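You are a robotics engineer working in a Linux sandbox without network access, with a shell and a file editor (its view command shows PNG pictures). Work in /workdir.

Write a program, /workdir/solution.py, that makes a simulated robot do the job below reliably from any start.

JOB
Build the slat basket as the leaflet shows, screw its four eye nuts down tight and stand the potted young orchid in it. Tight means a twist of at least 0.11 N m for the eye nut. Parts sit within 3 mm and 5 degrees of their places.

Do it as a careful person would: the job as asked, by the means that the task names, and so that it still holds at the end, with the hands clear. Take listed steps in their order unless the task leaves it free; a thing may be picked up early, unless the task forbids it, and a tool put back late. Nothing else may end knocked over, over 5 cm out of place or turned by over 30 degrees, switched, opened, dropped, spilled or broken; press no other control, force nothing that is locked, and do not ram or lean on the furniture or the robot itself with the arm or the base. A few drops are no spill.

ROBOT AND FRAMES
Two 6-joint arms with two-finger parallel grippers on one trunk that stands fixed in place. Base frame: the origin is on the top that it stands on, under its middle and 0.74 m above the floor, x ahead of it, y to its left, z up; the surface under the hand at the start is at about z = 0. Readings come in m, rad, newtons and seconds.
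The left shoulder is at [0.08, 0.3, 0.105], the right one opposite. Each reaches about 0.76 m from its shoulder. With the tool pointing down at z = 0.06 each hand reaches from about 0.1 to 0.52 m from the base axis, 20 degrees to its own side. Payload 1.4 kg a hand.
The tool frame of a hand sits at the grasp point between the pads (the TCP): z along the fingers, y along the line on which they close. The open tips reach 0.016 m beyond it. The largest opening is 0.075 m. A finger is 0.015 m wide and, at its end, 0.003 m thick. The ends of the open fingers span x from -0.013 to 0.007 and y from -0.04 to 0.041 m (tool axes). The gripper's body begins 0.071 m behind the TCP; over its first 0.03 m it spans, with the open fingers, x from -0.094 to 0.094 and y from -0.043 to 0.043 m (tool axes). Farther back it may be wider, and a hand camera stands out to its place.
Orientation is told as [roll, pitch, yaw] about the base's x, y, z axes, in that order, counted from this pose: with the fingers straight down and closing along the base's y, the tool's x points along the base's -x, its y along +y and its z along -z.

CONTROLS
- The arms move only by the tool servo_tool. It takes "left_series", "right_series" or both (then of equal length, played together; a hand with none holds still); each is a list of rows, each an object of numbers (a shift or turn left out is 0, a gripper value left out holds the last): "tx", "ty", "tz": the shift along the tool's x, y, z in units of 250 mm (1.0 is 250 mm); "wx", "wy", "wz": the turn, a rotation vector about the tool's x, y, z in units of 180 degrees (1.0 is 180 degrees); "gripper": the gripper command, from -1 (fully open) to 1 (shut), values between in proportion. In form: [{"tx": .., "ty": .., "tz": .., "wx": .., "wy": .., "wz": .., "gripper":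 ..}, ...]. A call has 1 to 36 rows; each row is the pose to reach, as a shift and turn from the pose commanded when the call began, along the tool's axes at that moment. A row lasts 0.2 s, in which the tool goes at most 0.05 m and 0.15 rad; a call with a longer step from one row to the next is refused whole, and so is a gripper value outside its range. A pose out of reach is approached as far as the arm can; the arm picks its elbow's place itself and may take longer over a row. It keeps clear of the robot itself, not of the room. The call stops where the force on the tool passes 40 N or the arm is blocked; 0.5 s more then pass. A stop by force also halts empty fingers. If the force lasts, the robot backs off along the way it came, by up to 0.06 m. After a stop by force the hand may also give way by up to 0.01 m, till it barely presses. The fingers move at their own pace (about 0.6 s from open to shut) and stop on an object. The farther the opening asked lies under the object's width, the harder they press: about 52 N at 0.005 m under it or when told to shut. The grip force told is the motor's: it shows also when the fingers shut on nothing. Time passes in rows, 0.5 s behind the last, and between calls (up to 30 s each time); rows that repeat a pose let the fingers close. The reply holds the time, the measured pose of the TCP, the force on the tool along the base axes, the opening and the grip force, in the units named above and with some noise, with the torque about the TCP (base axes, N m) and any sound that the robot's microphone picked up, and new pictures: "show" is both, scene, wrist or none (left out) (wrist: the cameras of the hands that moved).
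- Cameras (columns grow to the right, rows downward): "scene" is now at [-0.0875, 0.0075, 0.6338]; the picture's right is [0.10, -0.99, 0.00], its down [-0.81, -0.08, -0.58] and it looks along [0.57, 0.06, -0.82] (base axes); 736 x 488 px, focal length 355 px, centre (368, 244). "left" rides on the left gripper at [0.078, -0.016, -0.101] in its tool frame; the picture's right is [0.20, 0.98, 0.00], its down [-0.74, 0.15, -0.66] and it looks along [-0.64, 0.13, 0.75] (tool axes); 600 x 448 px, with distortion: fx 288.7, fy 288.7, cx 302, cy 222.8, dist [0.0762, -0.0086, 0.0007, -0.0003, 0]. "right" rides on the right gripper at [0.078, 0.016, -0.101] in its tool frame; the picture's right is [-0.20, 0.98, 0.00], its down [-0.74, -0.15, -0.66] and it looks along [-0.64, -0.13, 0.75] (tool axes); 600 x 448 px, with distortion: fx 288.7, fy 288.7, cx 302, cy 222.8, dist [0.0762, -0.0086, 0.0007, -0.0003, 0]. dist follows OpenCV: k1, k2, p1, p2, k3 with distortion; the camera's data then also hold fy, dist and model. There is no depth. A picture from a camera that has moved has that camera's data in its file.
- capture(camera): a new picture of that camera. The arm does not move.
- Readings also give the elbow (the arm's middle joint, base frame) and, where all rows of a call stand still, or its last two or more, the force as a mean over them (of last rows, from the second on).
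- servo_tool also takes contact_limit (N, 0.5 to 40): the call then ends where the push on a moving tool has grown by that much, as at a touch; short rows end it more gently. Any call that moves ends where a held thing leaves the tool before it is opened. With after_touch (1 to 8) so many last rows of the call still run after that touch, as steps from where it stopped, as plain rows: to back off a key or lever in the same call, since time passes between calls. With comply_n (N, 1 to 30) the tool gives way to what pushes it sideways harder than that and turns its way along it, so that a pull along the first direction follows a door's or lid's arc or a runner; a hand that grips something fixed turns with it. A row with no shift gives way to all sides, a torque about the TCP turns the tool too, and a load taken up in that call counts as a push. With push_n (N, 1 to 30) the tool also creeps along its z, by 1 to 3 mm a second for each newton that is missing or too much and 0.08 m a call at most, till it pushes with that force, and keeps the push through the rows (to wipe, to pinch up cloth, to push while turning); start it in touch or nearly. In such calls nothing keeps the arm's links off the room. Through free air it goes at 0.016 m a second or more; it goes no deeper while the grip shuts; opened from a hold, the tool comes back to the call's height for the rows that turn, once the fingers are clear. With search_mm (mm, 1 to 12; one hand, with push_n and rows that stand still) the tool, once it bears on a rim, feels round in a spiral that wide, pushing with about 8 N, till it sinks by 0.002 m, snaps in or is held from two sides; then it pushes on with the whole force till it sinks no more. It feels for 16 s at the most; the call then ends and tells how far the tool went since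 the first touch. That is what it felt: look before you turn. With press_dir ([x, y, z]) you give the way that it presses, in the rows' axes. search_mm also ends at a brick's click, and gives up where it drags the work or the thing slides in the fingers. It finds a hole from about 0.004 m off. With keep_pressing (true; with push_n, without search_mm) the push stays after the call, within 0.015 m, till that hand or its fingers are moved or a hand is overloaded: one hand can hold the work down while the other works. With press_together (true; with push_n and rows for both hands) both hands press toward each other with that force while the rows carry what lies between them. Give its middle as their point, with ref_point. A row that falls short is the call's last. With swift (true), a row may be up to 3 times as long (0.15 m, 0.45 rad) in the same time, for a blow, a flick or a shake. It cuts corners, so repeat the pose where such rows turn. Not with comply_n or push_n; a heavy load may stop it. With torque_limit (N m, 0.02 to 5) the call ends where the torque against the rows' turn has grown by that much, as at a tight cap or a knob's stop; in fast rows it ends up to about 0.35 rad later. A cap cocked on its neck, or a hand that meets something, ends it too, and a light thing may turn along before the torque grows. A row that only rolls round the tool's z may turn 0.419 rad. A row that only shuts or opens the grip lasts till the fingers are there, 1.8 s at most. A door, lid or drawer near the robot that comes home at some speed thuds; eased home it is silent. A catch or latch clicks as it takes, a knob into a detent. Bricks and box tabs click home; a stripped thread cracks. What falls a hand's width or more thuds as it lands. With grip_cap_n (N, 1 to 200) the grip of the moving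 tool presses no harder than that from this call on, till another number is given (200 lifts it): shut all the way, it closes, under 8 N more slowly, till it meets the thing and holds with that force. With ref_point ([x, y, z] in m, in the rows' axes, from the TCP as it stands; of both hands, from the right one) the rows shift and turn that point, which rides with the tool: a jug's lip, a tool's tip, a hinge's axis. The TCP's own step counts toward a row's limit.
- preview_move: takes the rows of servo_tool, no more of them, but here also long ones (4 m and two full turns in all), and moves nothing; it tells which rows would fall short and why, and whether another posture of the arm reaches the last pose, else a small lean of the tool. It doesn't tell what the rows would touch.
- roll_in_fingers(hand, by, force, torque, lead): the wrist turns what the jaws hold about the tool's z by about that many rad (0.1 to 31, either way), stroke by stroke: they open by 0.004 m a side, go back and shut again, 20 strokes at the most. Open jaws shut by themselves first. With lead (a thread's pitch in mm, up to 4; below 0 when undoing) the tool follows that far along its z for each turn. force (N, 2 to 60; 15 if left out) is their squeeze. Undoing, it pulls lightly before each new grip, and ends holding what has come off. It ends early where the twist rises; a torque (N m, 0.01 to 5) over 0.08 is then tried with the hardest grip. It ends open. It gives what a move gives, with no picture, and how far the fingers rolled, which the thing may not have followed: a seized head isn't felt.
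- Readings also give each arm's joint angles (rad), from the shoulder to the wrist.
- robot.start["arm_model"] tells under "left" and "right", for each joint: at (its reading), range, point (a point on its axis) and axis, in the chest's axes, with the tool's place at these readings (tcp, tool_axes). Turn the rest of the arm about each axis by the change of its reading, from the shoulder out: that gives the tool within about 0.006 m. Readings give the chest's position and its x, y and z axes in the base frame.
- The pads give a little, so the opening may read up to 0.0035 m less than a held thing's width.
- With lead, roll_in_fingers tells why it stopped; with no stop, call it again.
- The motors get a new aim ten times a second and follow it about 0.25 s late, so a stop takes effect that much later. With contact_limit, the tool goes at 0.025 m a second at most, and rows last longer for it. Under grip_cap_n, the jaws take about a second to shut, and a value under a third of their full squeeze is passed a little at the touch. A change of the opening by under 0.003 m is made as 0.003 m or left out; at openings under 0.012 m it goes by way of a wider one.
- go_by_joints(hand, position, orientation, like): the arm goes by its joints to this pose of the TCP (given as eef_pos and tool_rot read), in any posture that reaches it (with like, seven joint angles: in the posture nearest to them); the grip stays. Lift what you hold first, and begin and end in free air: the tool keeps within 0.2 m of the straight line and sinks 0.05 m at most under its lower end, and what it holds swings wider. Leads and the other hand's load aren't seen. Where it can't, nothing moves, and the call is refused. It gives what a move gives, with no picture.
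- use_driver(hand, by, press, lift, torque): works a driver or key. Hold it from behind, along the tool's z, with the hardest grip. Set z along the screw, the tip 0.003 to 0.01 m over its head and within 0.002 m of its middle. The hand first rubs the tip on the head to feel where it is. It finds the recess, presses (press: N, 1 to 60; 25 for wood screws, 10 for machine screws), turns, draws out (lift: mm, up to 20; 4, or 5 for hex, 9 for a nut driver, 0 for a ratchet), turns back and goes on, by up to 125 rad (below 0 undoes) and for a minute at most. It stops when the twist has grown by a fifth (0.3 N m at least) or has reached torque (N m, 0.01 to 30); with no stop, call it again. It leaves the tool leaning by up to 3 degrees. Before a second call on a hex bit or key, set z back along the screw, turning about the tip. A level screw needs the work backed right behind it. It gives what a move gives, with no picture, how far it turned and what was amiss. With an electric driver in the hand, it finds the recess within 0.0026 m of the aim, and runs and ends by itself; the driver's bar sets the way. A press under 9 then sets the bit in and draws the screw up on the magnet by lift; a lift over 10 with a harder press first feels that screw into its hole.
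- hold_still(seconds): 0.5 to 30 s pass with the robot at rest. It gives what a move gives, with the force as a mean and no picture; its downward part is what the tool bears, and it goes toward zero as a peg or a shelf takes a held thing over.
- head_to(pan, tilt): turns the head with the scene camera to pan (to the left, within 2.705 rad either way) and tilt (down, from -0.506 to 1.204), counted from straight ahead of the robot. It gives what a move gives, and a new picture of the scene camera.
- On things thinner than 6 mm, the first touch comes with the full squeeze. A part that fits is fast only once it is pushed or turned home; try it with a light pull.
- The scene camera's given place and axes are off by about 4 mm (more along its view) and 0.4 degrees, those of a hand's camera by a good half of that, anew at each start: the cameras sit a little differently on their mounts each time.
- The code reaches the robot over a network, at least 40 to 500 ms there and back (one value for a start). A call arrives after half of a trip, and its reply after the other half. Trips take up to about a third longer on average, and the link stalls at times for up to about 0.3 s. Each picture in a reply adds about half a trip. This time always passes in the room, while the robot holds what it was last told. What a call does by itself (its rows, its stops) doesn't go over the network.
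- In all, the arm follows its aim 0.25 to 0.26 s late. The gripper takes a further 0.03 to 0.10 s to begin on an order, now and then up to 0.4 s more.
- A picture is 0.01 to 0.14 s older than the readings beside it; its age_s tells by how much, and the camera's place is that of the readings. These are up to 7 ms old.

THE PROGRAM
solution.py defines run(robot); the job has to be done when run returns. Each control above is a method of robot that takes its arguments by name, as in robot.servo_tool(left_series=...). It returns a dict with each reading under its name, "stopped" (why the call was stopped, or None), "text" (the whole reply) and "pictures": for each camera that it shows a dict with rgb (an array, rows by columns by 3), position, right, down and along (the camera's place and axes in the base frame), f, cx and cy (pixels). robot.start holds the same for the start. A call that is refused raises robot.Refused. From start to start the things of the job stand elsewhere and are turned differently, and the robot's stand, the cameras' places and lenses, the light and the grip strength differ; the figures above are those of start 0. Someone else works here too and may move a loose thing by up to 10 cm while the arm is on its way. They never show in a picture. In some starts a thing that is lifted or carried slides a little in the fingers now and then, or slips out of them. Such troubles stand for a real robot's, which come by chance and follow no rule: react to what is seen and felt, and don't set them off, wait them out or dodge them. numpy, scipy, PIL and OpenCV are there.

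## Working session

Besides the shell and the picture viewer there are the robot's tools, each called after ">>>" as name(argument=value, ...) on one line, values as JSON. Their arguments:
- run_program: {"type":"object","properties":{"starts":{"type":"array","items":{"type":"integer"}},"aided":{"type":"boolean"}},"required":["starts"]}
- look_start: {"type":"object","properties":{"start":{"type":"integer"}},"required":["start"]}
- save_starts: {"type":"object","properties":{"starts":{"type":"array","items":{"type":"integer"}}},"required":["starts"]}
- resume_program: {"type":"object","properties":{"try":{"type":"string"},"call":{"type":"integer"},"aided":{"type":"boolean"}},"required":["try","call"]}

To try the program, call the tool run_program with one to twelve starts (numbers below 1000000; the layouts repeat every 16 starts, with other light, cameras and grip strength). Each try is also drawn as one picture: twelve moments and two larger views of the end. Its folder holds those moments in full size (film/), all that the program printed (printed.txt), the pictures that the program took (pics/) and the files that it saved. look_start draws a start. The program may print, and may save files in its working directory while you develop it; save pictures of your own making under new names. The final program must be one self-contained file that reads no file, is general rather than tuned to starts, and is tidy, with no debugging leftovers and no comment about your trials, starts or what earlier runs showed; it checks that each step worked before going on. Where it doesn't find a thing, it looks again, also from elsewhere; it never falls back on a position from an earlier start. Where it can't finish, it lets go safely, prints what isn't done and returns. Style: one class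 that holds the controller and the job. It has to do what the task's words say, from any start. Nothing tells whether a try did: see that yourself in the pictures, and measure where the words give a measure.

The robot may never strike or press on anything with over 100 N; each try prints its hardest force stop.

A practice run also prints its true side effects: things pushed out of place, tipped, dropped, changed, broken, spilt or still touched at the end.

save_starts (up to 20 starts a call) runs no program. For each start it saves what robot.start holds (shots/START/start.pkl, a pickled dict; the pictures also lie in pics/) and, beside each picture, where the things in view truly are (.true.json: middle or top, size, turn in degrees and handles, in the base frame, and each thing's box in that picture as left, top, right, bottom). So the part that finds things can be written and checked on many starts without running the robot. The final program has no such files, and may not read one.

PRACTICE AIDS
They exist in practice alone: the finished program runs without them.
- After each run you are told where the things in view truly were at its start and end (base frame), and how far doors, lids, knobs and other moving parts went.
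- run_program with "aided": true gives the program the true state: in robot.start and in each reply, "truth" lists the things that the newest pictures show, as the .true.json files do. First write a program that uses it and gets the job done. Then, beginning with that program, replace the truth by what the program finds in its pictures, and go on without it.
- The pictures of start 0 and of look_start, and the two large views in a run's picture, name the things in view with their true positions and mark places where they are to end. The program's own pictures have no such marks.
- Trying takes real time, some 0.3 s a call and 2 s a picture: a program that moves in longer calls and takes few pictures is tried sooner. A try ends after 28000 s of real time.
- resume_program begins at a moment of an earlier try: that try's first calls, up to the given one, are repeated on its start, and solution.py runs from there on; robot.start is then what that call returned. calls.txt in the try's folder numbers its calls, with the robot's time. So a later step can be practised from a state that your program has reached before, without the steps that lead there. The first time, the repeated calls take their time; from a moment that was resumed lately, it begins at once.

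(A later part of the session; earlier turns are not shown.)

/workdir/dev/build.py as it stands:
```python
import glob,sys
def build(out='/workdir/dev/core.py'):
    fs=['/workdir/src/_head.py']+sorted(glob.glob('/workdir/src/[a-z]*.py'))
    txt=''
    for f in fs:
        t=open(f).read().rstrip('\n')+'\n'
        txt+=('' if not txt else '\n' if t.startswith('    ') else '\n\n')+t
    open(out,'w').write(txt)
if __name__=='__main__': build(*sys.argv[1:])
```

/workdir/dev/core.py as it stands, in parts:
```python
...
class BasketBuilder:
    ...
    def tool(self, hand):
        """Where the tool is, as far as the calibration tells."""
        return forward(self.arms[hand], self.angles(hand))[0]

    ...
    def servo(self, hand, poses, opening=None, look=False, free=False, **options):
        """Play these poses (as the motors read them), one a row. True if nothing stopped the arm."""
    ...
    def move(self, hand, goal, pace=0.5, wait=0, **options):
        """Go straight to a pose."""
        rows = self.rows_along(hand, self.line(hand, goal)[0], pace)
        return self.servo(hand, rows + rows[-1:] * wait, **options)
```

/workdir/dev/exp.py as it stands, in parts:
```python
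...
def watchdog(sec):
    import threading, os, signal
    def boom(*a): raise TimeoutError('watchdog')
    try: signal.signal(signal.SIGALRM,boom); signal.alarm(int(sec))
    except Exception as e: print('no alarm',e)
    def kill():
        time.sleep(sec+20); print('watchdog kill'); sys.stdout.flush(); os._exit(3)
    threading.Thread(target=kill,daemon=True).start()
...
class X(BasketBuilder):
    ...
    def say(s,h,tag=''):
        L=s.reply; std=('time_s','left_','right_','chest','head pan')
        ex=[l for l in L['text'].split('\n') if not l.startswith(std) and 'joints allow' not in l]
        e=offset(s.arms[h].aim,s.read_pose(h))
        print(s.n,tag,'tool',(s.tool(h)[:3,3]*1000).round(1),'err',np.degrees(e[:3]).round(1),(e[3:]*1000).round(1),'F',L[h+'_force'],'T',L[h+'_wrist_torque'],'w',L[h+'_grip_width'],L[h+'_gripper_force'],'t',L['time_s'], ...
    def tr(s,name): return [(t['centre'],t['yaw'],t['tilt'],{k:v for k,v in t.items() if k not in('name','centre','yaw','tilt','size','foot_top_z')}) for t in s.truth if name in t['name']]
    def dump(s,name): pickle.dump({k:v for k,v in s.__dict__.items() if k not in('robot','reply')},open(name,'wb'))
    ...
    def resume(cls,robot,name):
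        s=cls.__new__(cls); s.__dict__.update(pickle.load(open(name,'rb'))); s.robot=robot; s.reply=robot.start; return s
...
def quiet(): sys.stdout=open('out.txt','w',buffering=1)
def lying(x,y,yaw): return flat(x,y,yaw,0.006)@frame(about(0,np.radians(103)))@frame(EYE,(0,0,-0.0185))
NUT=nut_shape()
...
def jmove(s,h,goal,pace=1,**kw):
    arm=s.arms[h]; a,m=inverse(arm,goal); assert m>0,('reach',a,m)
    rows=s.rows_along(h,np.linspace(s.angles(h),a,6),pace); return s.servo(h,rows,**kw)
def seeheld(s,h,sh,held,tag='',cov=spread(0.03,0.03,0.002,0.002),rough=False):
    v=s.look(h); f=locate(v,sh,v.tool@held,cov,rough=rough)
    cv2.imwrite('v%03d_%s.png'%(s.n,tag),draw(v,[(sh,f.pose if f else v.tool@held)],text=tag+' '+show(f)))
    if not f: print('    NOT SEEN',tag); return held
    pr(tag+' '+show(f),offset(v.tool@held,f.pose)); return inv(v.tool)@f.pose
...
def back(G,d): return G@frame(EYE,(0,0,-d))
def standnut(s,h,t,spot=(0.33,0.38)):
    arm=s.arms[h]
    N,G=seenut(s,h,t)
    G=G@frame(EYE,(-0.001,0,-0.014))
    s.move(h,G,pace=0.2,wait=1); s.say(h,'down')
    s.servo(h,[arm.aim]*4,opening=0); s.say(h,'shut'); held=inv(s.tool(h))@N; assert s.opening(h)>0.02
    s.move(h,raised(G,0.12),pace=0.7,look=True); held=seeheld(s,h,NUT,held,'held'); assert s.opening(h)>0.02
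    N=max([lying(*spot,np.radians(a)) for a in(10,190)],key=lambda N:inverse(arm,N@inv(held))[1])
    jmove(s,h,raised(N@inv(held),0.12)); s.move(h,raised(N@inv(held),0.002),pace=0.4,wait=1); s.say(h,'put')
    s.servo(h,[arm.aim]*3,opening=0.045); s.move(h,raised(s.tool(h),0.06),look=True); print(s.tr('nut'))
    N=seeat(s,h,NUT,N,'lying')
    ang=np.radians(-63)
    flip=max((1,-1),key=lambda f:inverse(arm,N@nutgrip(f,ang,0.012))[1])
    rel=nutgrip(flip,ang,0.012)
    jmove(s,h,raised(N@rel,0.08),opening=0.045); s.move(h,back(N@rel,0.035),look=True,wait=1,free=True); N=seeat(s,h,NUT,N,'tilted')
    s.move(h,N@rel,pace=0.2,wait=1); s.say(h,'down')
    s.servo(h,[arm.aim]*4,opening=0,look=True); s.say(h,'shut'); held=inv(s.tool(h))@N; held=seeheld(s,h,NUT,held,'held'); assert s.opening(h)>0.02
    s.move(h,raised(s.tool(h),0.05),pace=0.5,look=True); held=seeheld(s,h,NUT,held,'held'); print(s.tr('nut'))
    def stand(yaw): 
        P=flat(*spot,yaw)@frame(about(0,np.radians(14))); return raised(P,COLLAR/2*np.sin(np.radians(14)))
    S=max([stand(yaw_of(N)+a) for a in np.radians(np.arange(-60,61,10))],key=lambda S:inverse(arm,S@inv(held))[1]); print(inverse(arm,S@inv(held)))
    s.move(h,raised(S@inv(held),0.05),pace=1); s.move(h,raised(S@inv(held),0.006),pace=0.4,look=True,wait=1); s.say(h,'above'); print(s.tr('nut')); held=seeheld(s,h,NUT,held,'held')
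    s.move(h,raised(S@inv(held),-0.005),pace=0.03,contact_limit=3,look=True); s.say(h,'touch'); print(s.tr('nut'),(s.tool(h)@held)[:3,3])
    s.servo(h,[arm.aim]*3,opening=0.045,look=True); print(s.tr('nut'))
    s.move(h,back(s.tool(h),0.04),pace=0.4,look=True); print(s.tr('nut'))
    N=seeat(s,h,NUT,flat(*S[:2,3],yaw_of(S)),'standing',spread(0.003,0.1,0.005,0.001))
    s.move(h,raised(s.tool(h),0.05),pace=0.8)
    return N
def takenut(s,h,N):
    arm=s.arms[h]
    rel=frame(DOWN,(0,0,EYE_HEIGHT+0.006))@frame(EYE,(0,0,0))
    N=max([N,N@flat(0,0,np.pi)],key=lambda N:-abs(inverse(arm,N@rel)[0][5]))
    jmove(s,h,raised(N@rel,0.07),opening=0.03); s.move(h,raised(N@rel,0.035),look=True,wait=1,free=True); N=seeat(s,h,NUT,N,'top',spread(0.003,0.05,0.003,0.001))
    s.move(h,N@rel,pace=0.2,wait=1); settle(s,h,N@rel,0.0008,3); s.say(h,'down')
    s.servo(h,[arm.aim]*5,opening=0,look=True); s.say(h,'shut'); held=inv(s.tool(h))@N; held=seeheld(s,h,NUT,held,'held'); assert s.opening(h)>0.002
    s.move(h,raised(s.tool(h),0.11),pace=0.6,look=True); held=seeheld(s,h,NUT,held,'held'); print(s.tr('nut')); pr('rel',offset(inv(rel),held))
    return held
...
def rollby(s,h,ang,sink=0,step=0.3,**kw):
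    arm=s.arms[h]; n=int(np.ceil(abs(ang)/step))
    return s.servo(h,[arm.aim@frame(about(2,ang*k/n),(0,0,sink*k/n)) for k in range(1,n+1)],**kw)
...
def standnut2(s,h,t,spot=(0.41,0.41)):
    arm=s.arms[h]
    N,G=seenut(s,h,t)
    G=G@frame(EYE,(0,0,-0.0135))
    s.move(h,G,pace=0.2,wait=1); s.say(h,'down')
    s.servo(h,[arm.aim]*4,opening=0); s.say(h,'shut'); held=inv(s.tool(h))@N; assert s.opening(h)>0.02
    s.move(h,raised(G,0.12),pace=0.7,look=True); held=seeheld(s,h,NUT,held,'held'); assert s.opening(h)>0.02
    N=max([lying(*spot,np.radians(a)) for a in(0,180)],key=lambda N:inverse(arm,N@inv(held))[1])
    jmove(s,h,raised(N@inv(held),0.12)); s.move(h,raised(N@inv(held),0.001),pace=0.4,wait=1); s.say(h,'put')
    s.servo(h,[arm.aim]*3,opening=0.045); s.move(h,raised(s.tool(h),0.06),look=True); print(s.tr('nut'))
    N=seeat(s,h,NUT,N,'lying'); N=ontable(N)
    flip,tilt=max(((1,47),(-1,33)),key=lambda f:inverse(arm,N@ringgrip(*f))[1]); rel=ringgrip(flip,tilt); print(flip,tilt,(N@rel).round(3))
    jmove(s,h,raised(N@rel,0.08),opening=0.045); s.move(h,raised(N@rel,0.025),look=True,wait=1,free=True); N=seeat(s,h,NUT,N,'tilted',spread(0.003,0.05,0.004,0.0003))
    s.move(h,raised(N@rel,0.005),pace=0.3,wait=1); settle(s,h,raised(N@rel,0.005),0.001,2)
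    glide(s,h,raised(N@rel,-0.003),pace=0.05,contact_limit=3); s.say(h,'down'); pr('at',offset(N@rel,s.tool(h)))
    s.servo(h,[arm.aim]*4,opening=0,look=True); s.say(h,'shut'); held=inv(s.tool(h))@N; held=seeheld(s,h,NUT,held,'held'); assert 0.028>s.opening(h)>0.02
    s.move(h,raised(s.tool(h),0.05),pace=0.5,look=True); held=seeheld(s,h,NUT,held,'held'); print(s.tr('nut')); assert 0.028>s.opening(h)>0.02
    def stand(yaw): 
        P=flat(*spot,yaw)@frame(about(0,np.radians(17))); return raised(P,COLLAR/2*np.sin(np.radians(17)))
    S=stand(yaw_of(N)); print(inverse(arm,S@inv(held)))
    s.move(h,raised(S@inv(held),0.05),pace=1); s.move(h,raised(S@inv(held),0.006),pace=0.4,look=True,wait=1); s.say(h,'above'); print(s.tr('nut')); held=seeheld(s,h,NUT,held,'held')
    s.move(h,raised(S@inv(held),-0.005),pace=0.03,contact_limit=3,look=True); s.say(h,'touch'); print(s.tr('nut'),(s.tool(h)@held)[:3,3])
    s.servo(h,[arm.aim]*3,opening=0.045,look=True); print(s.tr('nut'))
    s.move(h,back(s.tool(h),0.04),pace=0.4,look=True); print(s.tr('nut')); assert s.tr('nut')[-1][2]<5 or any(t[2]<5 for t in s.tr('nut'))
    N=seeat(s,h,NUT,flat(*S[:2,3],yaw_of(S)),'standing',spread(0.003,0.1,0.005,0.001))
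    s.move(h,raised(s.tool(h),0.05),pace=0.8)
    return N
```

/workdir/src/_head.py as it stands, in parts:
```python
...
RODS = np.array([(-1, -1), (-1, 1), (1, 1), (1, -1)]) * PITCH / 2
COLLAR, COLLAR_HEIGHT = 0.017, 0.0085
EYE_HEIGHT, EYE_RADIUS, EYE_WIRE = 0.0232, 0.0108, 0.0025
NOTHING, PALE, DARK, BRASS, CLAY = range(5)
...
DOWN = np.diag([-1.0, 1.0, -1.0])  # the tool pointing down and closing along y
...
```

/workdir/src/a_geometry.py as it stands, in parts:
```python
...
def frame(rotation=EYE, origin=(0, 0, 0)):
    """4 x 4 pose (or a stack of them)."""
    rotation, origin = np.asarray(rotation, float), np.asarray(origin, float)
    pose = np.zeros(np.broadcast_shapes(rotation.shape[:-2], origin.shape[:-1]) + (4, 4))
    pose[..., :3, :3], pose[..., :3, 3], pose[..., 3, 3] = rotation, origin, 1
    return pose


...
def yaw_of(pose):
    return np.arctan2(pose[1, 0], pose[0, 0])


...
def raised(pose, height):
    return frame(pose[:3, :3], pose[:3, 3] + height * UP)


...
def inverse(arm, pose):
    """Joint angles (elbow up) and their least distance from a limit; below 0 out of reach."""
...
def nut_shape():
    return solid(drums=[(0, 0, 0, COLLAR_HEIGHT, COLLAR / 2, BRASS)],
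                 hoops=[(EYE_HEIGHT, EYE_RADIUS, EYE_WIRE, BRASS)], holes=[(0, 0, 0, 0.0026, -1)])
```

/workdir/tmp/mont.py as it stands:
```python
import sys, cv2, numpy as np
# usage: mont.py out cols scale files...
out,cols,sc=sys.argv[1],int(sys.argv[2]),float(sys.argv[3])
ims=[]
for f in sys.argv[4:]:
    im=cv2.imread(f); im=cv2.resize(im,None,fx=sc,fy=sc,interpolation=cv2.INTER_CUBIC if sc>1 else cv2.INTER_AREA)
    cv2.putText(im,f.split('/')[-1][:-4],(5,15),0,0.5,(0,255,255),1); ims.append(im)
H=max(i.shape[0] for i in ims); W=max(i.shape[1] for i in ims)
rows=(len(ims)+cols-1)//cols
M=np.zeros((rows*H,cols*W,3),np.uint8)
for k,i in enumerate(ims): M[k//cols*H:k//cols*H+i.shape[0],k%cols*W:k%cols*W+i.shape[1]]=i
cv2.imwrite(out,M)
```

View /workdir/tmp/o.png

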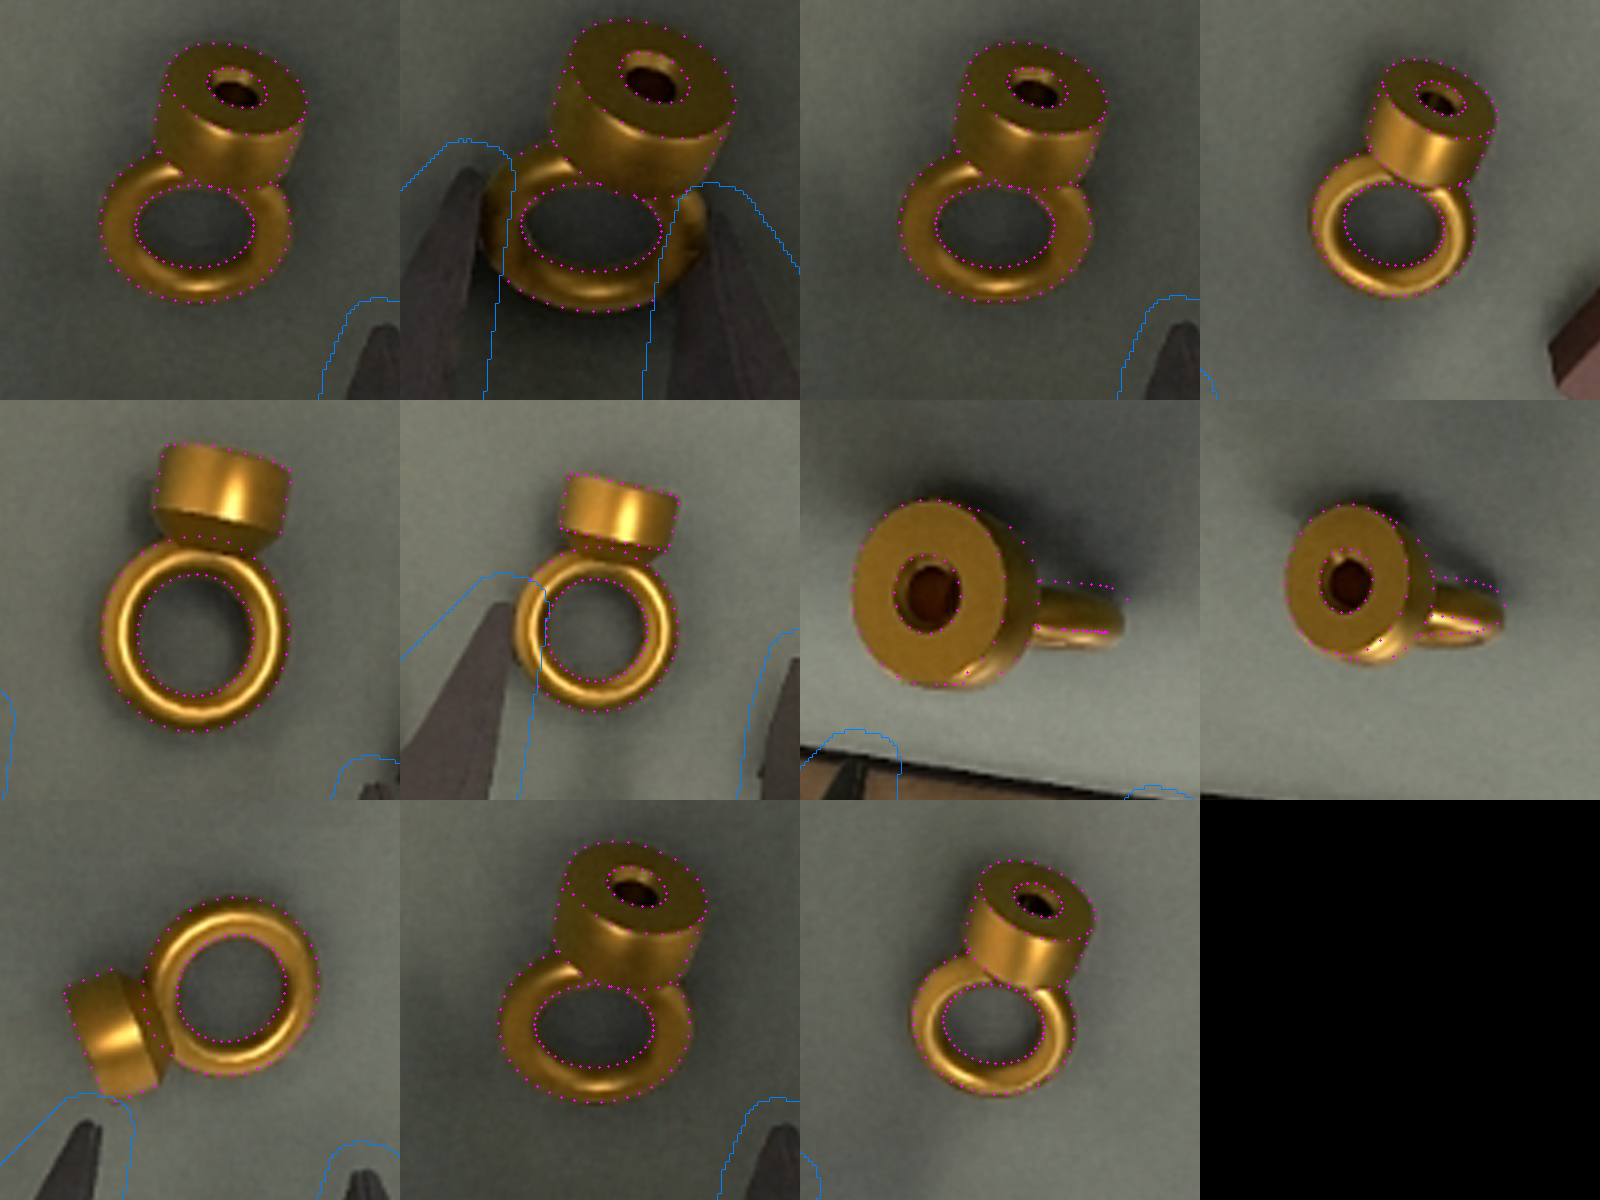

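```bash
cd /workdir; python3 - <<'EOF'
p='src/_head.py'; t=open(p).read()
t=t.replace("COLLAR, COLLAR_HEIGHT = 0.017, 0.0085","COLLAR, COLLAR_HEIGHT = 0.0173, 0.0083").replace("0.0232, 0.0108, 0.0025","0.0226, 0.01055, 0.00245")
open(p,'w').write(t)
p='src/a_geometry.py'; t=open(p).read()
t=t.replace("holes=[(0, 0, 0, 0.0026, -1)]","holes=[(0, 0, 0, 0.0037, -1)]")
open(p,'w').write(t)
p='dev/exp.py'; t=open(p).read()
t=t.replace("(0,0,-0.0185))","(0,0,-0.0183))").replace("jmove(s,h,raised(N@rel,0.08),opening=0.045); s.move(h,raised(N@rel,0.025)","jmove(s,h,raised(N@rel,0.04),opening=0.045); s.move(h,raised(N@rel,0.025)")
t=t.replace("for a in(0,180)],key","for a in(5,195)],key").replace("s.move(h,raised(s.tool(h),0.05),pace=0.5,look=True); held=seeheld(s,h,NUT,held,'held'); print(s.tr('nut')); assert 0.028","s.move(h,raised(s.tool(h),0.035),pace=0.5,look=True); held=seeheld(s,h,NUT,held,'held'); print(s.tr('nut')); assert 0.028")
t=t.replace("S=stand(yaw_of(N)); print","S=max([stand(yaw_of(N)+a) for a in np.radians([-30,-15,0])],key=lambda S:inverse(arm,raised(S@inv(held),0.04))[1]); print").replace("s.move(h,raised(S@inv(held),0.05),pace=1); s.move(h,raised(S@inv(held),0.006),pace=0.4,look=True,wait=1); s.say(h,'above'); print(s.tr('nut')); held=seeheld(s,h,NUT,held,'held')\n    s.move(h,raised(S@inv(held),-0.005),pace=0.03,contact_limit=3,look=True); s.say(h,'touch'); print(s.tr('nut'),(s.tool(h)@held)[:3,3])\n    s.servo(h,[arm.aim]*3,opening=0.045,look=True); print(s.tr('nut'))\n    s.move(h,back(s.tool(h),0.04),pace=0.4,look=True); print(s.tr('nut')); assert","s.move(h,raised(S@inv(held),0.03),pace=1); s.move(h,raised(S@inv(held),0.006),pace=0.4,look=True,wait=1); s.say(h,'above'); print(s.tr('nut')); held=seeheld(s,h,NUT,held,'held')\n    s.move(h,raised(S@inv(held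),-0.005),pace=0.03,contact_limit=3,look=True); s.say(h,'touch'); print(s.tr('nut'),(s.tool(h)@held)[:3,3])\n    s.servo(h,[arm.aim]*3,opening=0.045,look=True); print(s.tr('nut'))\n    s.move(h,back(s.tool(h),0.04),pace=0.4,look=True); print(s.tr('nut')); assert")
t=t.replace("rel=frame(DOWN,(0,0,EYE_HEIGHT+0.006))","rel=frame(DOWN,(0,0,EYE_HEIGHT+0.007))")
open(p,'w').write(t)
p='dev/dbg.py'; t=open(p).read()
open(p,'w').write("import os; os.environ.setdefault('OMP_NUM_THREADS','1'); os.environ.setdefault('OPENBLAS_NUM_THREADS','1')\n"+t)
EOF
python3 dev/build.py
```

```text
(no output)
```

>>> resume_program(try="009_start9", call=53, aided=true)

```text
start 9: the program ran to its end; ended at 207 s after 42 calls; force stops 0; side effects: eye nut is still touched; picture: runs/018_start9/film.png
truly, at the start (base frame, m): slat basket floor middle [0.318, 0.162, 0.049], turned -86.0 degrees; dark slat middle [0.222, 0.396, 0.008], turned -9.0 degrees; dark slat middle [0.222, 0.302, 0.008], turned 159.0 degrees; pale slat middle [0.315, -0.005, 0.008], turned -56.0 degrees; pale slat middle [0.163, 0.153, 0.008], turned 17.0 degrees; dark slat middle [0.463, 0.366, 0.008], turned 82.0 degrees; dark slat middle [0.236, 0.49, 0.008], turned 13.0 degrees; pale slat middle [0.372, 0.312, 0.008], turned -123.0 degrees; pale slat middle [0.14, -0.033, 0.008], turned 156.0 degrees; potted young orchid middle [0.366, -0.266, 0.06], turned -27.0 degrees; eye nut middle [0.455, 0.134, 0.006], turned 154.0 degrees; eye nut middle [0.177, 0.229, 0.006], turned -105.0 degrees; eye nut middle [0.431, -0.125, 0.006], turned -80.0 degrees; eye nut middle [0.172, 0.04, 0.006], turned -5.0 degrees; slat basket leaflet middle [0.597, 0.113, 0.133], turned -91.0 degrees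; blue mister middle [0.403, 0.562, 0.042], turned -90.0 degrees
truly, at the end (base frame, m): slat basket floor middle [0.316, 0.158, 0.05], turned -88.0 degrees; dark slat middle [0.222, 0.396, 0.008], turned -9.0 degrees; dark slat middle [0.222, 0.302, 0.008], turned 159.0 degrees; pale slat middle [0.264, 0.157, 0.054], turned -88.0 degrees; pale slat middle [0.163, 0.153, 0.008], turned 17.0 degrees; dark slat middle [0.318, 0.106, 0.04], turned 2.0 degrees; dark slat middle [0.314, 0.21, 0.038], turned 2.0 degrees; pale slat middle [0.368, 0.16, 0.054], turned 92.0 degrees; pale slat middle [0.14, -0.033, 0.008], turned 156.0 degrees; potted young orchid middle [0.366, -0.266, 0.06], turned -27.0 degrees; eye nut middle [0.455, 0.134, 0.006], turned 154.0 degrees; eye nut middle [0.177, 0.229, 0.006], turned -105.0 degrees; eye nut middle [0.431, -0.125, 0.006], turned -80.0 degrees; eye nut middle [0.262, 0.21, 0.113], turned -122.0 degrees; slat basket leaflet middle [0.597, 0.113, 0.133], turned -91.0 degrees; white blanking plug middle [0.247, 0.562, 0.021], turned -90.0 degrees
```

```bash
cd /workdir; R=$(ls -d runs/* | tail -1); cat $R/out.txt | cut -c1-330; python3 tmp/mont.py tmp/o.png 4 0.4 $R/v*.png
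```

```text
    nut n133 e0.88 c0.98 s4.2 [-1.    0.24 -0.97] [-0.03 -1.59  1.15]
56 down tool [169.9  34.5  22. ] err [-0.2 -0.1  0.2] [-1.3  0.3  1.9] F [-0.3, 0.1, -0.1] T [0.01, 0.04, -0.01] w 0.05 0.0 t 125.7 
57 shut tool [170.2  34.6  21.7] err [ 0.   0.  -0.2] [-1.   0.4  1.6] F [0.0, -0.8, 4.1] T [-0.02, -0.03, 0.01] w 0.0251 53.1 t 127.6 
    held n110 e0.86 c0.81 s6.6 [ 0.86  1.65 -3.71] [ 0.72  1.45 -0.58]
60 put tool [408.2 415.4  25.1] err [ 0.2 -0.1 -0. ] [-0.8 -0.2  3.1] F [-0.4, -0.6, -0.4] T [-0.01, -0.02, 0.04] w 0.0251 52.7 t 138.5 
[([0.177, 0.229, 0.006], -105.0, 103, {}), ([0.431, -0.125, 0.006], -80.0, 103, {}), ([0.405, 0.411, 0.006], -164.0, 103, {})]
    lying n133 e0.70 c0.97 s2.0 [ 0.08  0.14 -0.07] [-2.79  2.12 -1.43]
-1 33 [[ 0.216 -0.966  0.14   0.405]
 [-0.81  -0.258 -0.526  0.42 ]
 [ 0.545  0.    -0.839  0.019]
 [ 0.     0.     0.     1.   ]]
    tilted n117 e0.75 c0.97 s3.4 [ 0.91  0.74 -2.05] [-0.88 -1.55 -3.3 ]
      miss [ 0.31 -0.03 -0.17] [-0.83  0.12 -2.6 ]
      miss [-0.05  0.21  0.12] [0.04 0.26 1.07]
67 down tool [404.3 417.7  18.2] err [0. 0. 0.] [0. 0. 0.] F [0.2, -0.8, 0.1] T [-0.01, 0.02, -0.03] w 0.0451 0.1 t 151.3 ["stopped in row 3 (left hand): the force on the tool changed by as much as was asked; the commanded pose now lies on the row's line, as far along as the tool got"]
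    at [-0.09 -0.35 -0.06] [-0.96 -0.66  2.22]
68 shut tool [404.  417.8  18.3] err [0.2 0.2 0.1] [-0.4  0.1  0.1] F [0.2, 1.5, -0.3] T [0.0, 0.05, 0.01] w 0.0248 53.1 t 153.2 
    NOT SEEN held
    NOT SEEN held
[([0.177, 0.229, 0.006], -105.0, 103, {}), ([0.431, -0.125, 0.006], -80.0, 103, {}), ([0.401, 0.41, 0.041], -160.0, 103, {})]
(array([-0.0007,  0.1967,  2.1619,  0.4054,  0.869 ,  1.0921]), array(0.6669))
71 above tool [405.1 401.7  33.6] err [ 0.1  0.3 -0.3] [-0.8  0.  -1.1] F [0.3, -0.2, -0.8] T [-0.01, -0.01, 0.03] w 0.0248 53.5 t 160.4 
[([0.177, 0.229, 0.006], -105.0, 103, {}), ([0.431, -0.125, 0.006], -80.0, 103, {}), ([0.403, 0.412, 0.022], 161.0, 19, {})]
    NOT SEEN held
72 touch tool [405.8 402.2  32. ] err [0. 0. 0.] [0. 0. 0.] F [-0.4, 0.0, 0.1] T [0.02, -0.02, 0.01] w 0.0248 53.2 t 162.5 ["stopped in row 4 (left hand): the force on the tool changed by as much as was asked; the commanded pose now lies on the row's line, as far along as the tool got"]
[([0.177, 0.229, 0.006], -105.0, 103, {}), ([0.431, -0.125, 0.006], -80.0, 103, {}), ([0.404, 0.413, 0.02], 161.0, 19, {})] [0.4098 0.4108 0.0059]
[([0.177, 0.229, 0.006], -105.0, 103, {}), ([0.431, -0.125, 0.006], -80.0, 103, {}), ([0.404, 0.406, 0.018], 161.0, 0, {})]
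[([0.177, 0.229, 0.006], -105.0, 103, {}), ([0.431, -0.125, 0.006], -80.0, 103, {}), ([0.404, 0.406, 0.018], 161.0, 0, {})]
    standing n119 e0.70 c0.95 s0.6 [-0.03  0.08 -2.78] [-0.15 -3.39 -0.33]
    top n95 e0.79 c0.96 s1.1 [ 0.07 -0.05 -0.84] [-2.03  0.41  0.87]
      miss [ 0.15 -0.38  0.04] [-0.58 -0.93  1.21]
      miss [ 0.07 -0.11  0.09] [-0.28 -0.54  1.08]
79 down tool [408.1 407.5  29.1] err [-0.2  0.5 -0.1] [ 0.9  1.5 -2.3] F [-0.1, 0.8, 0.3] T [0.03, 0.0, -0.04] w 0.03 0.1 t 177.4 
80 shut tool [409.5 407.3  30.1] err [-0.2  0.2 -0.1] [ 2.3  1.3 -1.3] F [0.4, -0.7, 1.3] T [0.02, 0.01, 0.01] w 0.0049 52.9 t 179.5 
    held n23 e0.96 c0.95 s0.7 [-0.29 -1.14 -0.3 ] [0.75 0.45 0.06]
    held n24 e0.88 c0.93 s0.2 [-0.26 -0.53 -0.02] [-0.06 -0.09  0.38]
[([0.455, 0.134, 0.006], 154.0, 103, {}), ([0.177, 0.229, 0.006], -105.0, 103, {}), ([0.431, -0.125, 0.006], -80.0, 103, {}), ([0.404, 0.408, 0.127], 160.0, 0, {})]
    rel [-0.07 -1.61  0.23] [ 1.02 -0.31 -0.51]
    held n24 e0.83 c0.82 s0.1 [ 0.12  0.36 -0.12] [ 0.04  0.08 -0.03]
    basket n253 e0.85 c0.92 s29.8 [ 0.1  -0.14 -2.52] [-1.5  -4.49 -1.55]
    nut off [ -4.9  -0.4 104. ] 0.7182562467404299
      miss [ 0.09 -0.62 -2.29] [-0.42 -3.82 -2.78]
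      miss [ 0.04 -0.11 -0.2 ] [ 0.12  1.55 -0.81]
      miss [0.07 0.15 0.18] [ 0.31 -0.19  1.19]
      miss [0.05 0.04 0.19] [0.71 0.11 0.39]
      miss [0.07 0.15 0.12] [-0.18  0.23 -0.52]
    held n24 e0.83 c0.83 s0.0 [-0.1   0.06 -0.18] [ 0.03 -0.08 -0.07]
    basket n262 e0.91 c0.91 s3.6 [-0.14 -0.28  0.07] [ 0.74  0.16 -0.26]
    nut off [ -0.2  -0.3 102.4] 0.2882413116554581
      miss [ 0.03 -0.19  0.37] [-0.21  0.66 -1.1 ]
      miss [-0.25 -0.19 -0.2 ] [-0.92 -0.73 -0.23]
      miss [-0.25 -0.19 -0.2 ] [-0.93 -0.73 -0.13]
      miss [ 0.05 -0.13 -0.09] [ 0.49 -0.66 -0.11]
      miss [0.22 0.24 0.29] [0.88 0.14 0.19]
94 on tool [265.2 210.  124.1] err [0. 0. 0.] [0. 0. 0.] F [0.2, 1.4, 2.3] T [0.24, 0.17, -0.02] w 0.0049 53.1 t 204.0 ["stopped in row 4 (left hand): the force on the tool changed by as much as was asked; the commanded pose now lies on the row's line, as far along as the tool got"]
    held n23 e0.87 c0.82 s0.3 [0.47 0.09 0.07] [-0.16  0.27 -0.01]
    basket n256 e0.85 c0.91 s17.7 [-0.45 -0.06  0.39] [-1.53 -0.01  2.47]
    nut off [-0.3  0.4 95.4] 1.005536757144075
[([0.177, 0.229, 0.006], -105.0, 103, {}), ([0.431, -0.125, 0.006], -80.0, 103, {}), ([0.262, 0.21, 0.113], -100.0, 1, {})]
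[-0.1972 -0.2228  2.0308  1.3144 -0.0247  1.5817]
95 roll tool [265.6 210.3 123.9] err [-0.1  0.5  0.5] [0.2 0.  0.1] F [0.2, -0.4, 3.8] T [0.19, 0.2, 0.01] w 0.0049 53.1 t 207.1 
[-0.2067 -0.1493  1.9716  1.3079 -0.0282  1.2004] [([0.455, 0.134, 0.006], 154.0, 103, {}), ([0.177, 0.229, 0.006], -105.0, 103, {}), ([0.431, -0.125, 0.006], -80.0, 103, {}), ([0.262, 0.21, 0.113], -122.0, 1, {})]
```

View /workdir/tmp/o.png

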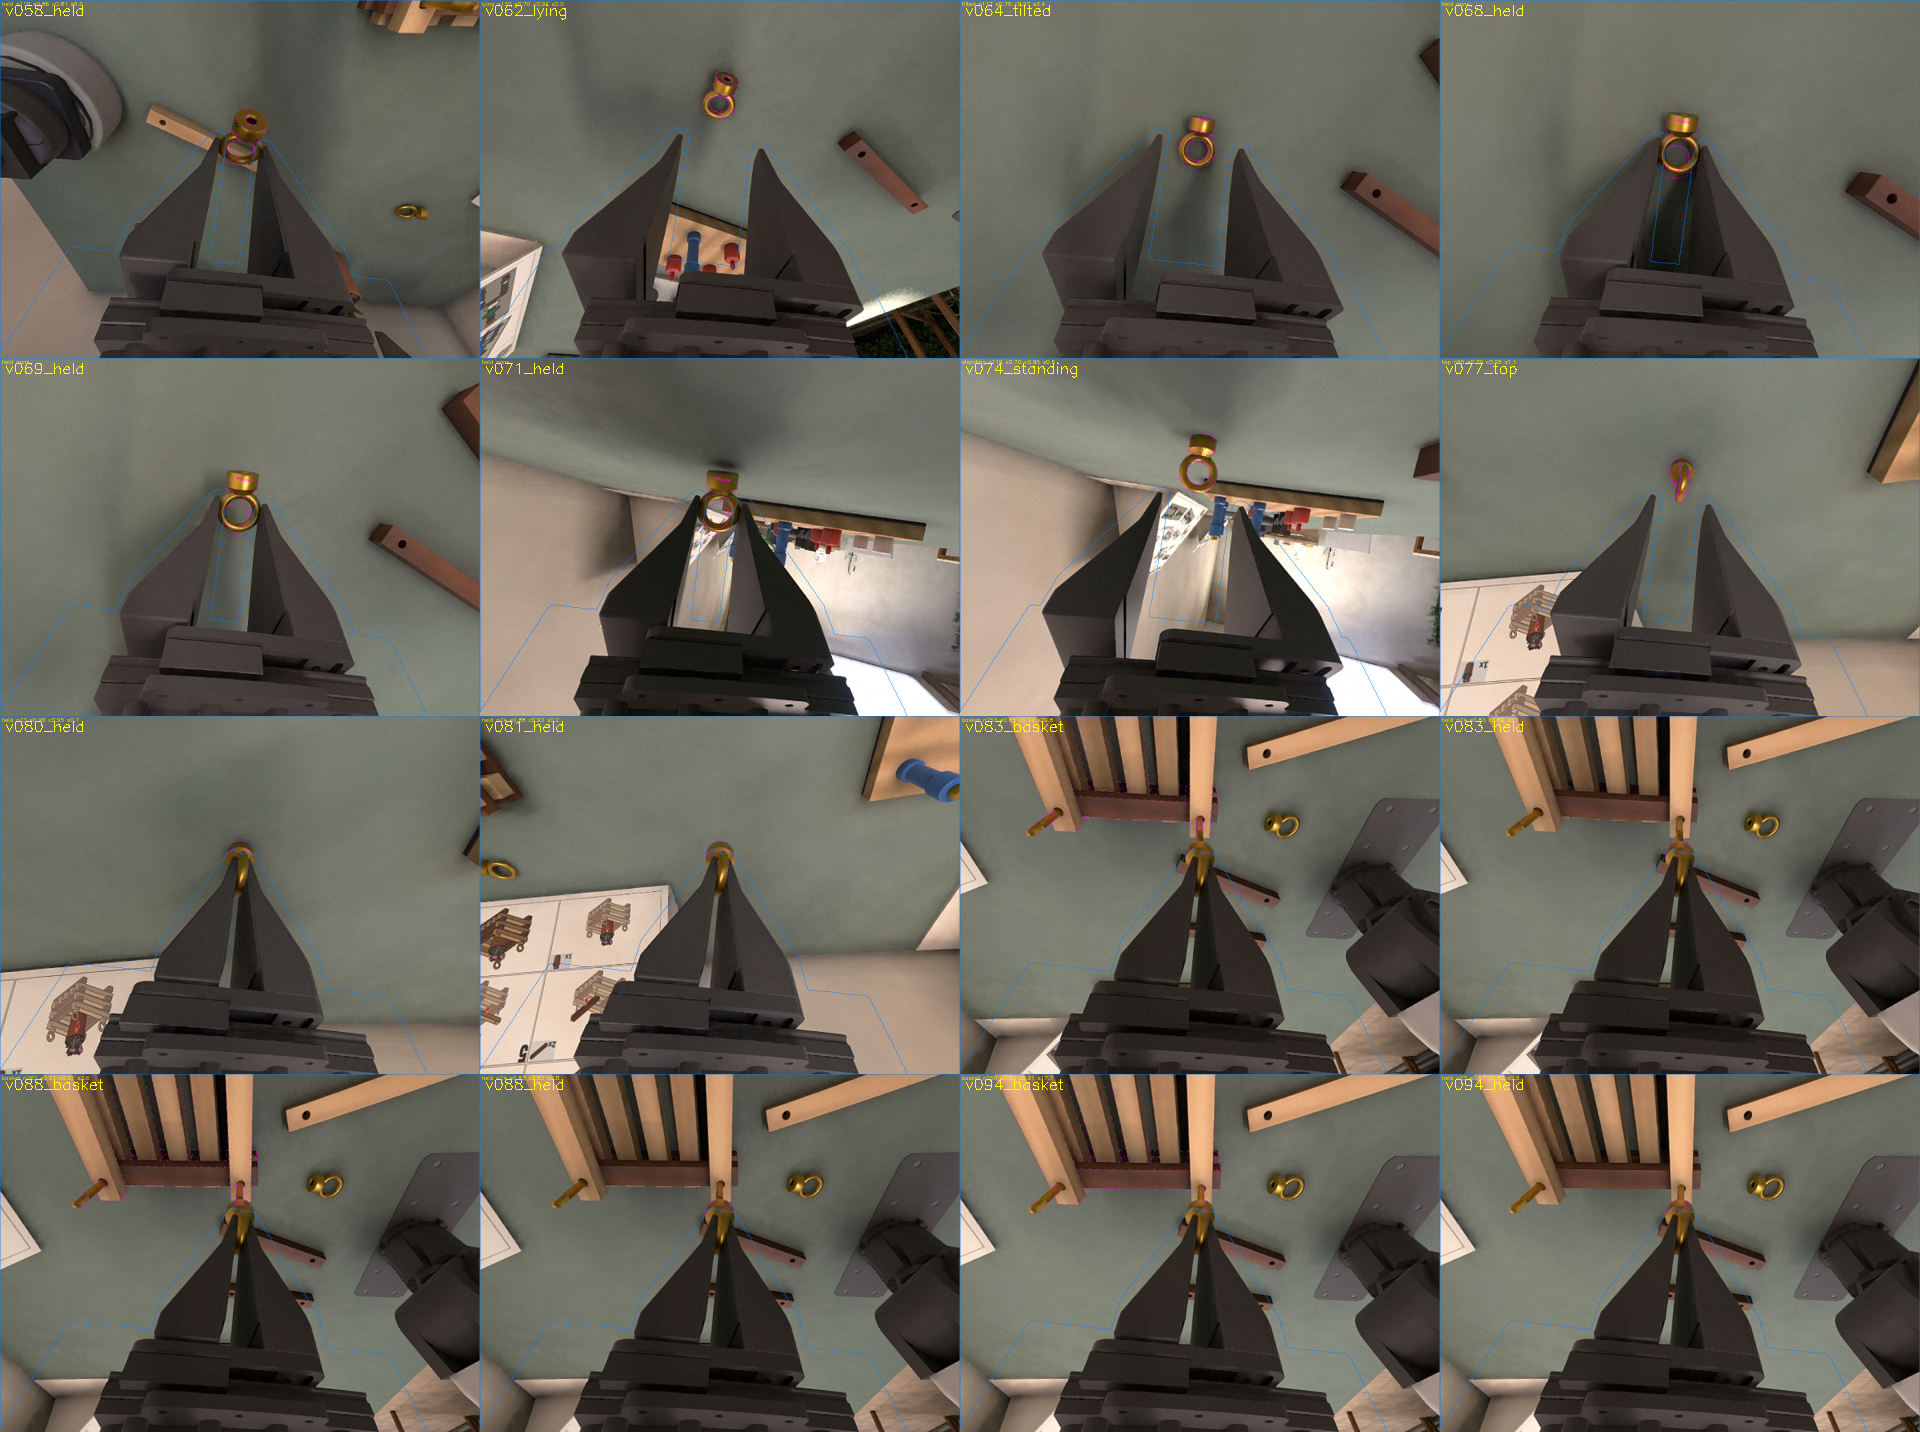

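```bash
cd /workdir
cat > solution.py <<'EOF'
import sys; sys.path.insert(0,'/workdir/dev')
from exp import *
def run(robot):
    watchdog(600); quiet()
    s=X.resume(robot,'/workdir/runs/018_start9/state94.pkl'); h='left'; arm=s.arms[h]
    def tr(): print('     ',[t for t in s.tr('nut') if t[0][2]>0.05],s.tr('floor'))
    s.say(h,'start')
    for k in range(6):
        rollby(s,h,np.pi,sink=0.0004,step=0.4,look=True); s.say(h,'turned'); tr()
        s.servo(h,[arm.aim]*2,opening=0.038,look=k<2); s.say(h,'open'); tr()
        rollby(s,h,-np.pi,step=0.4,look=True); s.say(h,'back'); tr()
        s.servo(h,[arm.aim]*3,opening=0,look=k<2); s.say(h,'shut'); tr()
    s.dump('state%d.pkl'%s.n)
    print(s.reply['text'])
EOF
```

```text
(no output)
```

>>> resume_program(try="018_start9", call=94, aided=true)

```text
start 9: the program ran to its end; ended at 259 s after 24 calls; force stops 0; side effects: none; picture: runs/019_start9/film.png
truly, at the start (base frame, m): slat basket floor middle [0.318, 0.162, 0.049], turned -86.0 degrees; dark slat middle [0.222, 0.396, 0.008], turned -9.0 degrees; dark slat middle [0.222, 0.302, 0.008], turned 159.0 degrees; pale slat middle [0.315, -0.005, 0.008], turned -56.0 degrees; pale slat middle [0.163, 0.153, 0.008], turned 17.0 degrees; dark slat middle [0.463, 0.366, 0.008], turned 82.0 degrees; dark slat middle [0.236, 0.49, 0.008], turned 13.0 degrees; pale slat middle [0.372, 0.312, 0.008], turned -123.0 degrees; pale slat middle [0.14, -0.033, 0.008], turned 156.0 degrees; potted young orchid middle [0.366, -0.266, 0.06], turned -27.0 degrees; eye nut middle [0.455, 0.134, 0.006], turned 154.0 degrees; eye nut middle [0.177, 0.229, 0.006], turned -105.0 degrees; eye nut middle [0.431, -0.125, 0.006], turned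 -80.0 degrees; eye nut middle [0.172, 0.04, 0.006], turned -5.0 degrees; slat basket leaflet middle [0.597, 0.113, 0.133], turned -91.0 degrees; blue mister middle [0.403, 0.562, 0.042], turned -90.0 degrees
truly, at the end (base frame, m): slat basket floor middle [0.318, 0.158, 0.049], turned -88.0 degrees; dark slat middle [0.222, 0.396, 0.008], turned -9.0 degrees; dark slat middle [0.222, 0.302, 0.008], turned 159.0 degrees; pale slat middle [0.266, 0.156, 0.053], turned -88.0 degrees; pale slat middle [0.163, 0.153, 0.008], turned 17.0 degrees; dark slat middle [0.32, 0.106, 0.038], turned 2.0 degrees; dark slat middle [0.317, 0.209, 0.038], turned 2.0 degrees; pale slat middle [0.369, 0.159, 0.053], turned 92.0 degrees; pale slat middle [0.14, -0.033, 0.008], turned 156.0 degrees; potted young orchid middle [0.366, -0.266, 0.06], turned -27.0 degrees; eye nut middle [0.455, 0.134, 0.006], turned 154.0 degrees; eye nut middle [0.177, 0.229, 0.006], turned -105.0 degrees; eye nut middle [0.431, -0.125, 0.006], turned -80.0 degrees; eye nut middle [0.427, 0.399, 0.018], turned 144.0 degrees; slat basket leaflet middle [0.597, 0.113, 0.133], turned -91.0 degrees; white blanking plug middle [0.247, 0.562, 0.021], turned -90.0 degrees
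```

```bash
cd /workdir; R=$(ls -d runs/* | tail -1); cat $R/out.txt | cut -c1-330; python3 tmp/mont.py tmp/o.png 4 0.7 $(ls $R/pics/*left.png | head -12)
```

```text
94 start tool [264.8 210.5 115.9] err [-0.3 -0.   0.1] [-0.4  0.4 -8.1] F [-0.1, -0.2, 0.1] T [-0.01, 0.01, 0.03] w 0.0 36.9 t 205.2 
95 turned tool [268.1 207.9 117.6] err [-0.1  0.1  0.2] [-0.1  0.1 -8.5] F [1.3, 0.5, -0.5] T [-0.01, 0.02, 0.02] w 0.0 36.7 t 207.9 
      [] [([0.318, 0.158, 0.049], -88.0, 0, {})]
96 open tool [268.4 207.9 117.5] err [-0.1  0.1 -0. ] [ 0.2  0.1 -8.6] F [0.2, 0.0, 0.8] T [0.03, -0.02, 0.01] w 0.0381 0.1 t 209.7 
      [] [([0.318, 0.158, 0.049], -88.0, 0, {})]
97 back tool [266.2 210.4 115.5] err [-0.1  0.1 -0.5] [ 1.   0.4 -8.1] F [1.1, -0.4, 0.8] T [0.0, -0.02, -0.05] w 0.0381 0.1 t 212.5 
      [] [([0.318, 0.158, 0.049], -88.0, 0, {})]
98 shut tool [265.9 210.1 115.7] err [-0.1 -0.  -0.2] [ 0.7  0.1 -7.9] F [0.4, 0.2, -0.3] T [0.01, 0.03, -0.01] w 0.0 40.2 t 214.3 
      [] [([0.318, 0.158, 0.049], -88.0, 0, {})]
99 turned tool [268.6 207.7 118. ] err [-0.2 -0.  -0.1] [ 0.4 -0.1 -7.7] F [1.4, -1.5, 0.3] T [0.0, -0.01, 0.01] w 0.0 41.2 t 217.1 
      [] [([0.318, 0.158, 0.049], -88.0, 0, {})]
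100 open tool [268.3 207.8 117.9] err [-0.2 -0.  -0. ] [ 0.1  0.  -7.8] F [0.2, -0.6, -0.7] T [0.01, 0.04, -0.01] w 0.0381 0.1 t 218.8 
      [] [([0.318, 0.158, 0.049], -88.0, 0, {})]
101 back tool [266.1 210.3 115. ] err [-0.2  0.  -0.4] [ 0.9  0.3 -8.2] F [-0.5, 0.4, -0.1] T [-0.01, 0.0, 0.0] w 0.0381 0.0 t 221.5 
      [] [([0.318, 0.158, 0.049], -88.0, 0, {})]
102 shut tool [265.3 210.1 115. ] err [-0.2 -0.  -0.1] [ 0.1  0.1 -8.2] F [-0.1, -0.5, -1.0] T [-0.03, -0.01, 0.01] w 0.0 41.1 t 223.4 
      [] [([0.318, 0.158, 0.049], -88.0, 0, {})]
103 turned tool [268.8 208.5 116.9] err [-0.3  0.2  0.1] [ 0.6  0.8 -8.4] F [1.4, -0.8, 1.0] T [-0.04, 0.0, 0.02] w 0.0 40.4 t 226.1 
      [] [([0.318, 0.158, 0.049], -88.0, 0, {})]
104 open tool [268.4 208.4 116.7] err [-0.3  0.  -0.2] [ 0.2  0.7 -8.6] F [-0.1, -0.1, 0.5] T [0.0, -0.01, 0.03] w 0.0381 0.0 t 227.8 
      [] [([0.318, 0.158, 0.049], -88.0, 0, {})]
105 back tool [265.7 210.2 115. ] err [-0.3 -0.  -0.3] [ 0.5  0.2 -7.8] F [0.9, -0.5, 0.3] T [-0.03, 0.01, -0.02] w 0.0381 0.0 t 230.2 
      [] [([0.318, 0.158, 0.049], -88.0, 0, {})]
106 shut tool [265.5 210.1 115. ] err [-0.2 -0.  -0.3] [ 0.3  0.2 -7.8] F [0.1, -0.5, -0.4] T [0.0, 0.01, 0.02] w 0.0 40.9 t 232.2 
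      [] [([0.318, 0.158, 0.049], -88.0, 0, {})]
107 turned tool [269.3 207.7 117. ] err [-0.2 -0.1  0. ] [ 1.1 -0.  -7.9] F [0.3, -0.4, 1.2] T [-0.02, 0.01, 0.03] w 0.0 41.1 t 234.6 
      [] [([0.318, 0.158, 0.049], -88.0, 0, {})]
108 open tool [268.5 208.2 116.7] err [-0.2 -0.1  0.1] [ 0.3  0.5 -8.2] F [0.4, 0.6, -0.1] T [-0.02, -0.02, -0.05] w 0.0381 0.0 t 236.3 
      [] [([0.318, 0.158, 0.049], -88.0, 0, {})]
109 back tool [266.7 210.2 114.4] err [ 0.  -0.2 -0.5] [ 1.5  0.3 -8.1] F [2.1, 0.7, 0.9] T [-0.04, 0.0, -0.08] w 0.0381 0.1 t 238.8 
      [] [([0.318, 0.158, 0.049], -88.0, 0, {})]
110 shut tool [266.2 210.2 114.6] err [-0.1 -0.3 -0.2] [ 1.   0.3 -7.9] F [1.3, 0.3, 0.6] T [-0.04, 0.0, -0.02] w 0.0 41.3 t 240.7 
      [] [([0.318, 0.158, 0.049], -88.0, 0, {})]
111 turned tool [269.4 208.2 117.5] err [-0.2 -0.1 -0. ] [ 1.2  0.5 -7. ] F [-0.6, 0.6, 0.2] T [0.0, 0.01, 0.02] w 0.0 41.0 t 243.4 
      [] [([0.318, 0.158, 0.049], -88.0, 0, {})]
112 open tool [268.8 208.1 117. ] err [-0.1 -0.  -0.1] [ 0.6  0.4 -7.5] F [0.5, -0.4, 0.4] T [0.0, 0.0, 0.03] w 0.0381 0.1 t 245.1 
      [] [([0.318, 0.158, 0.049], -88.0, 0, {})]
113 back tool [267.  210.  113.5] err [-0.1  0.1 -0.2] [ 1.8  0.1 -8.5] F [-0.1, 0.2, -1.1] T [-0.02, -0.01, -0.01] w 0.0381 0.1 t 247.6 
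      [] [([0.318, 0.158, 0.049], -88.0, 0, {})]
114 shut tool [266.1 210.5 113.8] err [-0.2 -0.  -0.2] [ 0.9  0.6 -8.2] F [0.2, -0.4, 1.3] T [0.0, -0.01, -0.02] w 0.0 40.2 t 249.5 
      [] [([0.318, 0.158, 0.049], -88.0, 0, {})]
115 turned tool [268.9 208.  116.6] err [-0.1  0.1 -0.1] [ 0.7  0.3 -7.5] F [0.0, 0.5, 0.1] T [0.0, 0.0, -0.01] w 0.0 40.9 t 252.0 
      [] [([0.318, 0.158, 0.049], -88.0, 0, {})]
116 open tool [269.2 207.7 117.1] err [-0.2  0.1 -0. ] [ 1.  0. -7.] F [0.0, 0.0, 0.0] T [0.01, -0.02, 0.02] w 0.0381 0.1 t 254.2 
      [] [([0.318, 0.158, 0.049], -88.0, 0, {})]
117 back tool [266.4 210.7 113.5] err [-0.1 -0.  -0.2] [ 1.2  0.8 -8.1] F [0.8, -0.7, 0.7] T [0.03, 0.03, -0.01] w 0.0381 0.0 t 256.7 
      [] [([0.318, 0.158, 0.049], -88.0, 0, {})]
118 shut tool [265.9 209.9 113.5] err [-0.  -0.1 -0.4] [ 0.7  0.  -8.2] F [-0.2, -0.2, -0.6] T [-0.02, -0.01, -0.03] w 0.0 40.9 t 258.6 
      [] [([0.318, 0.158, 0.049], -88.0, 0, {})]
time_s: 258.6
left_eef_pos: [0.2638, 0.209, 0.1137]
left_tool_rot: [0.002, 0.056, 1.414]
left_force: [-0.2, -0.2, -0.6]
left_mean force: [-0.42, -0.14, -0.42]
left_wrist_torque: [-0.02, -0.01, -0.03]
left_grip_width: 0.0
left_gripper_force: 40.9
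left_joint angles: [0.178, -0.213, 0.0, 2.072, 1.285, 1.515, 1.593]
left_elbow: [0.025, 0.3059, 0.363]
right_eef_pos: [0.3969, -0.2977, 0.1313]
right_tool_rot: [0.004, 0.005, -0.002]
right_force: [0.9, 0.2, -0.2]
right_mean force: [-0.2, 0.09, -0.05]
right_wrist_torque: [0.02, -0.01, 0.05]
right_grip_width: 0.0751
right_gripper_force: 0.1
right_joint angles: [0.005, 0.435, 0.0, 1.269, 1.443, 1.567, 0.005]
right_elbow: [0.1909, -0.2991, 0.344]
left joints allow a turn about the tool's z of: [4.014, -0.349]
chest position: [-0.0001, 0.0001, 0.1049]
chest axes: [[1.0, 0.0, 0.0], [0.0, 1.0, 0.0], [0.0, 0.0, 1.0]]
head pan, tilt: [0.222, 1.051]
```

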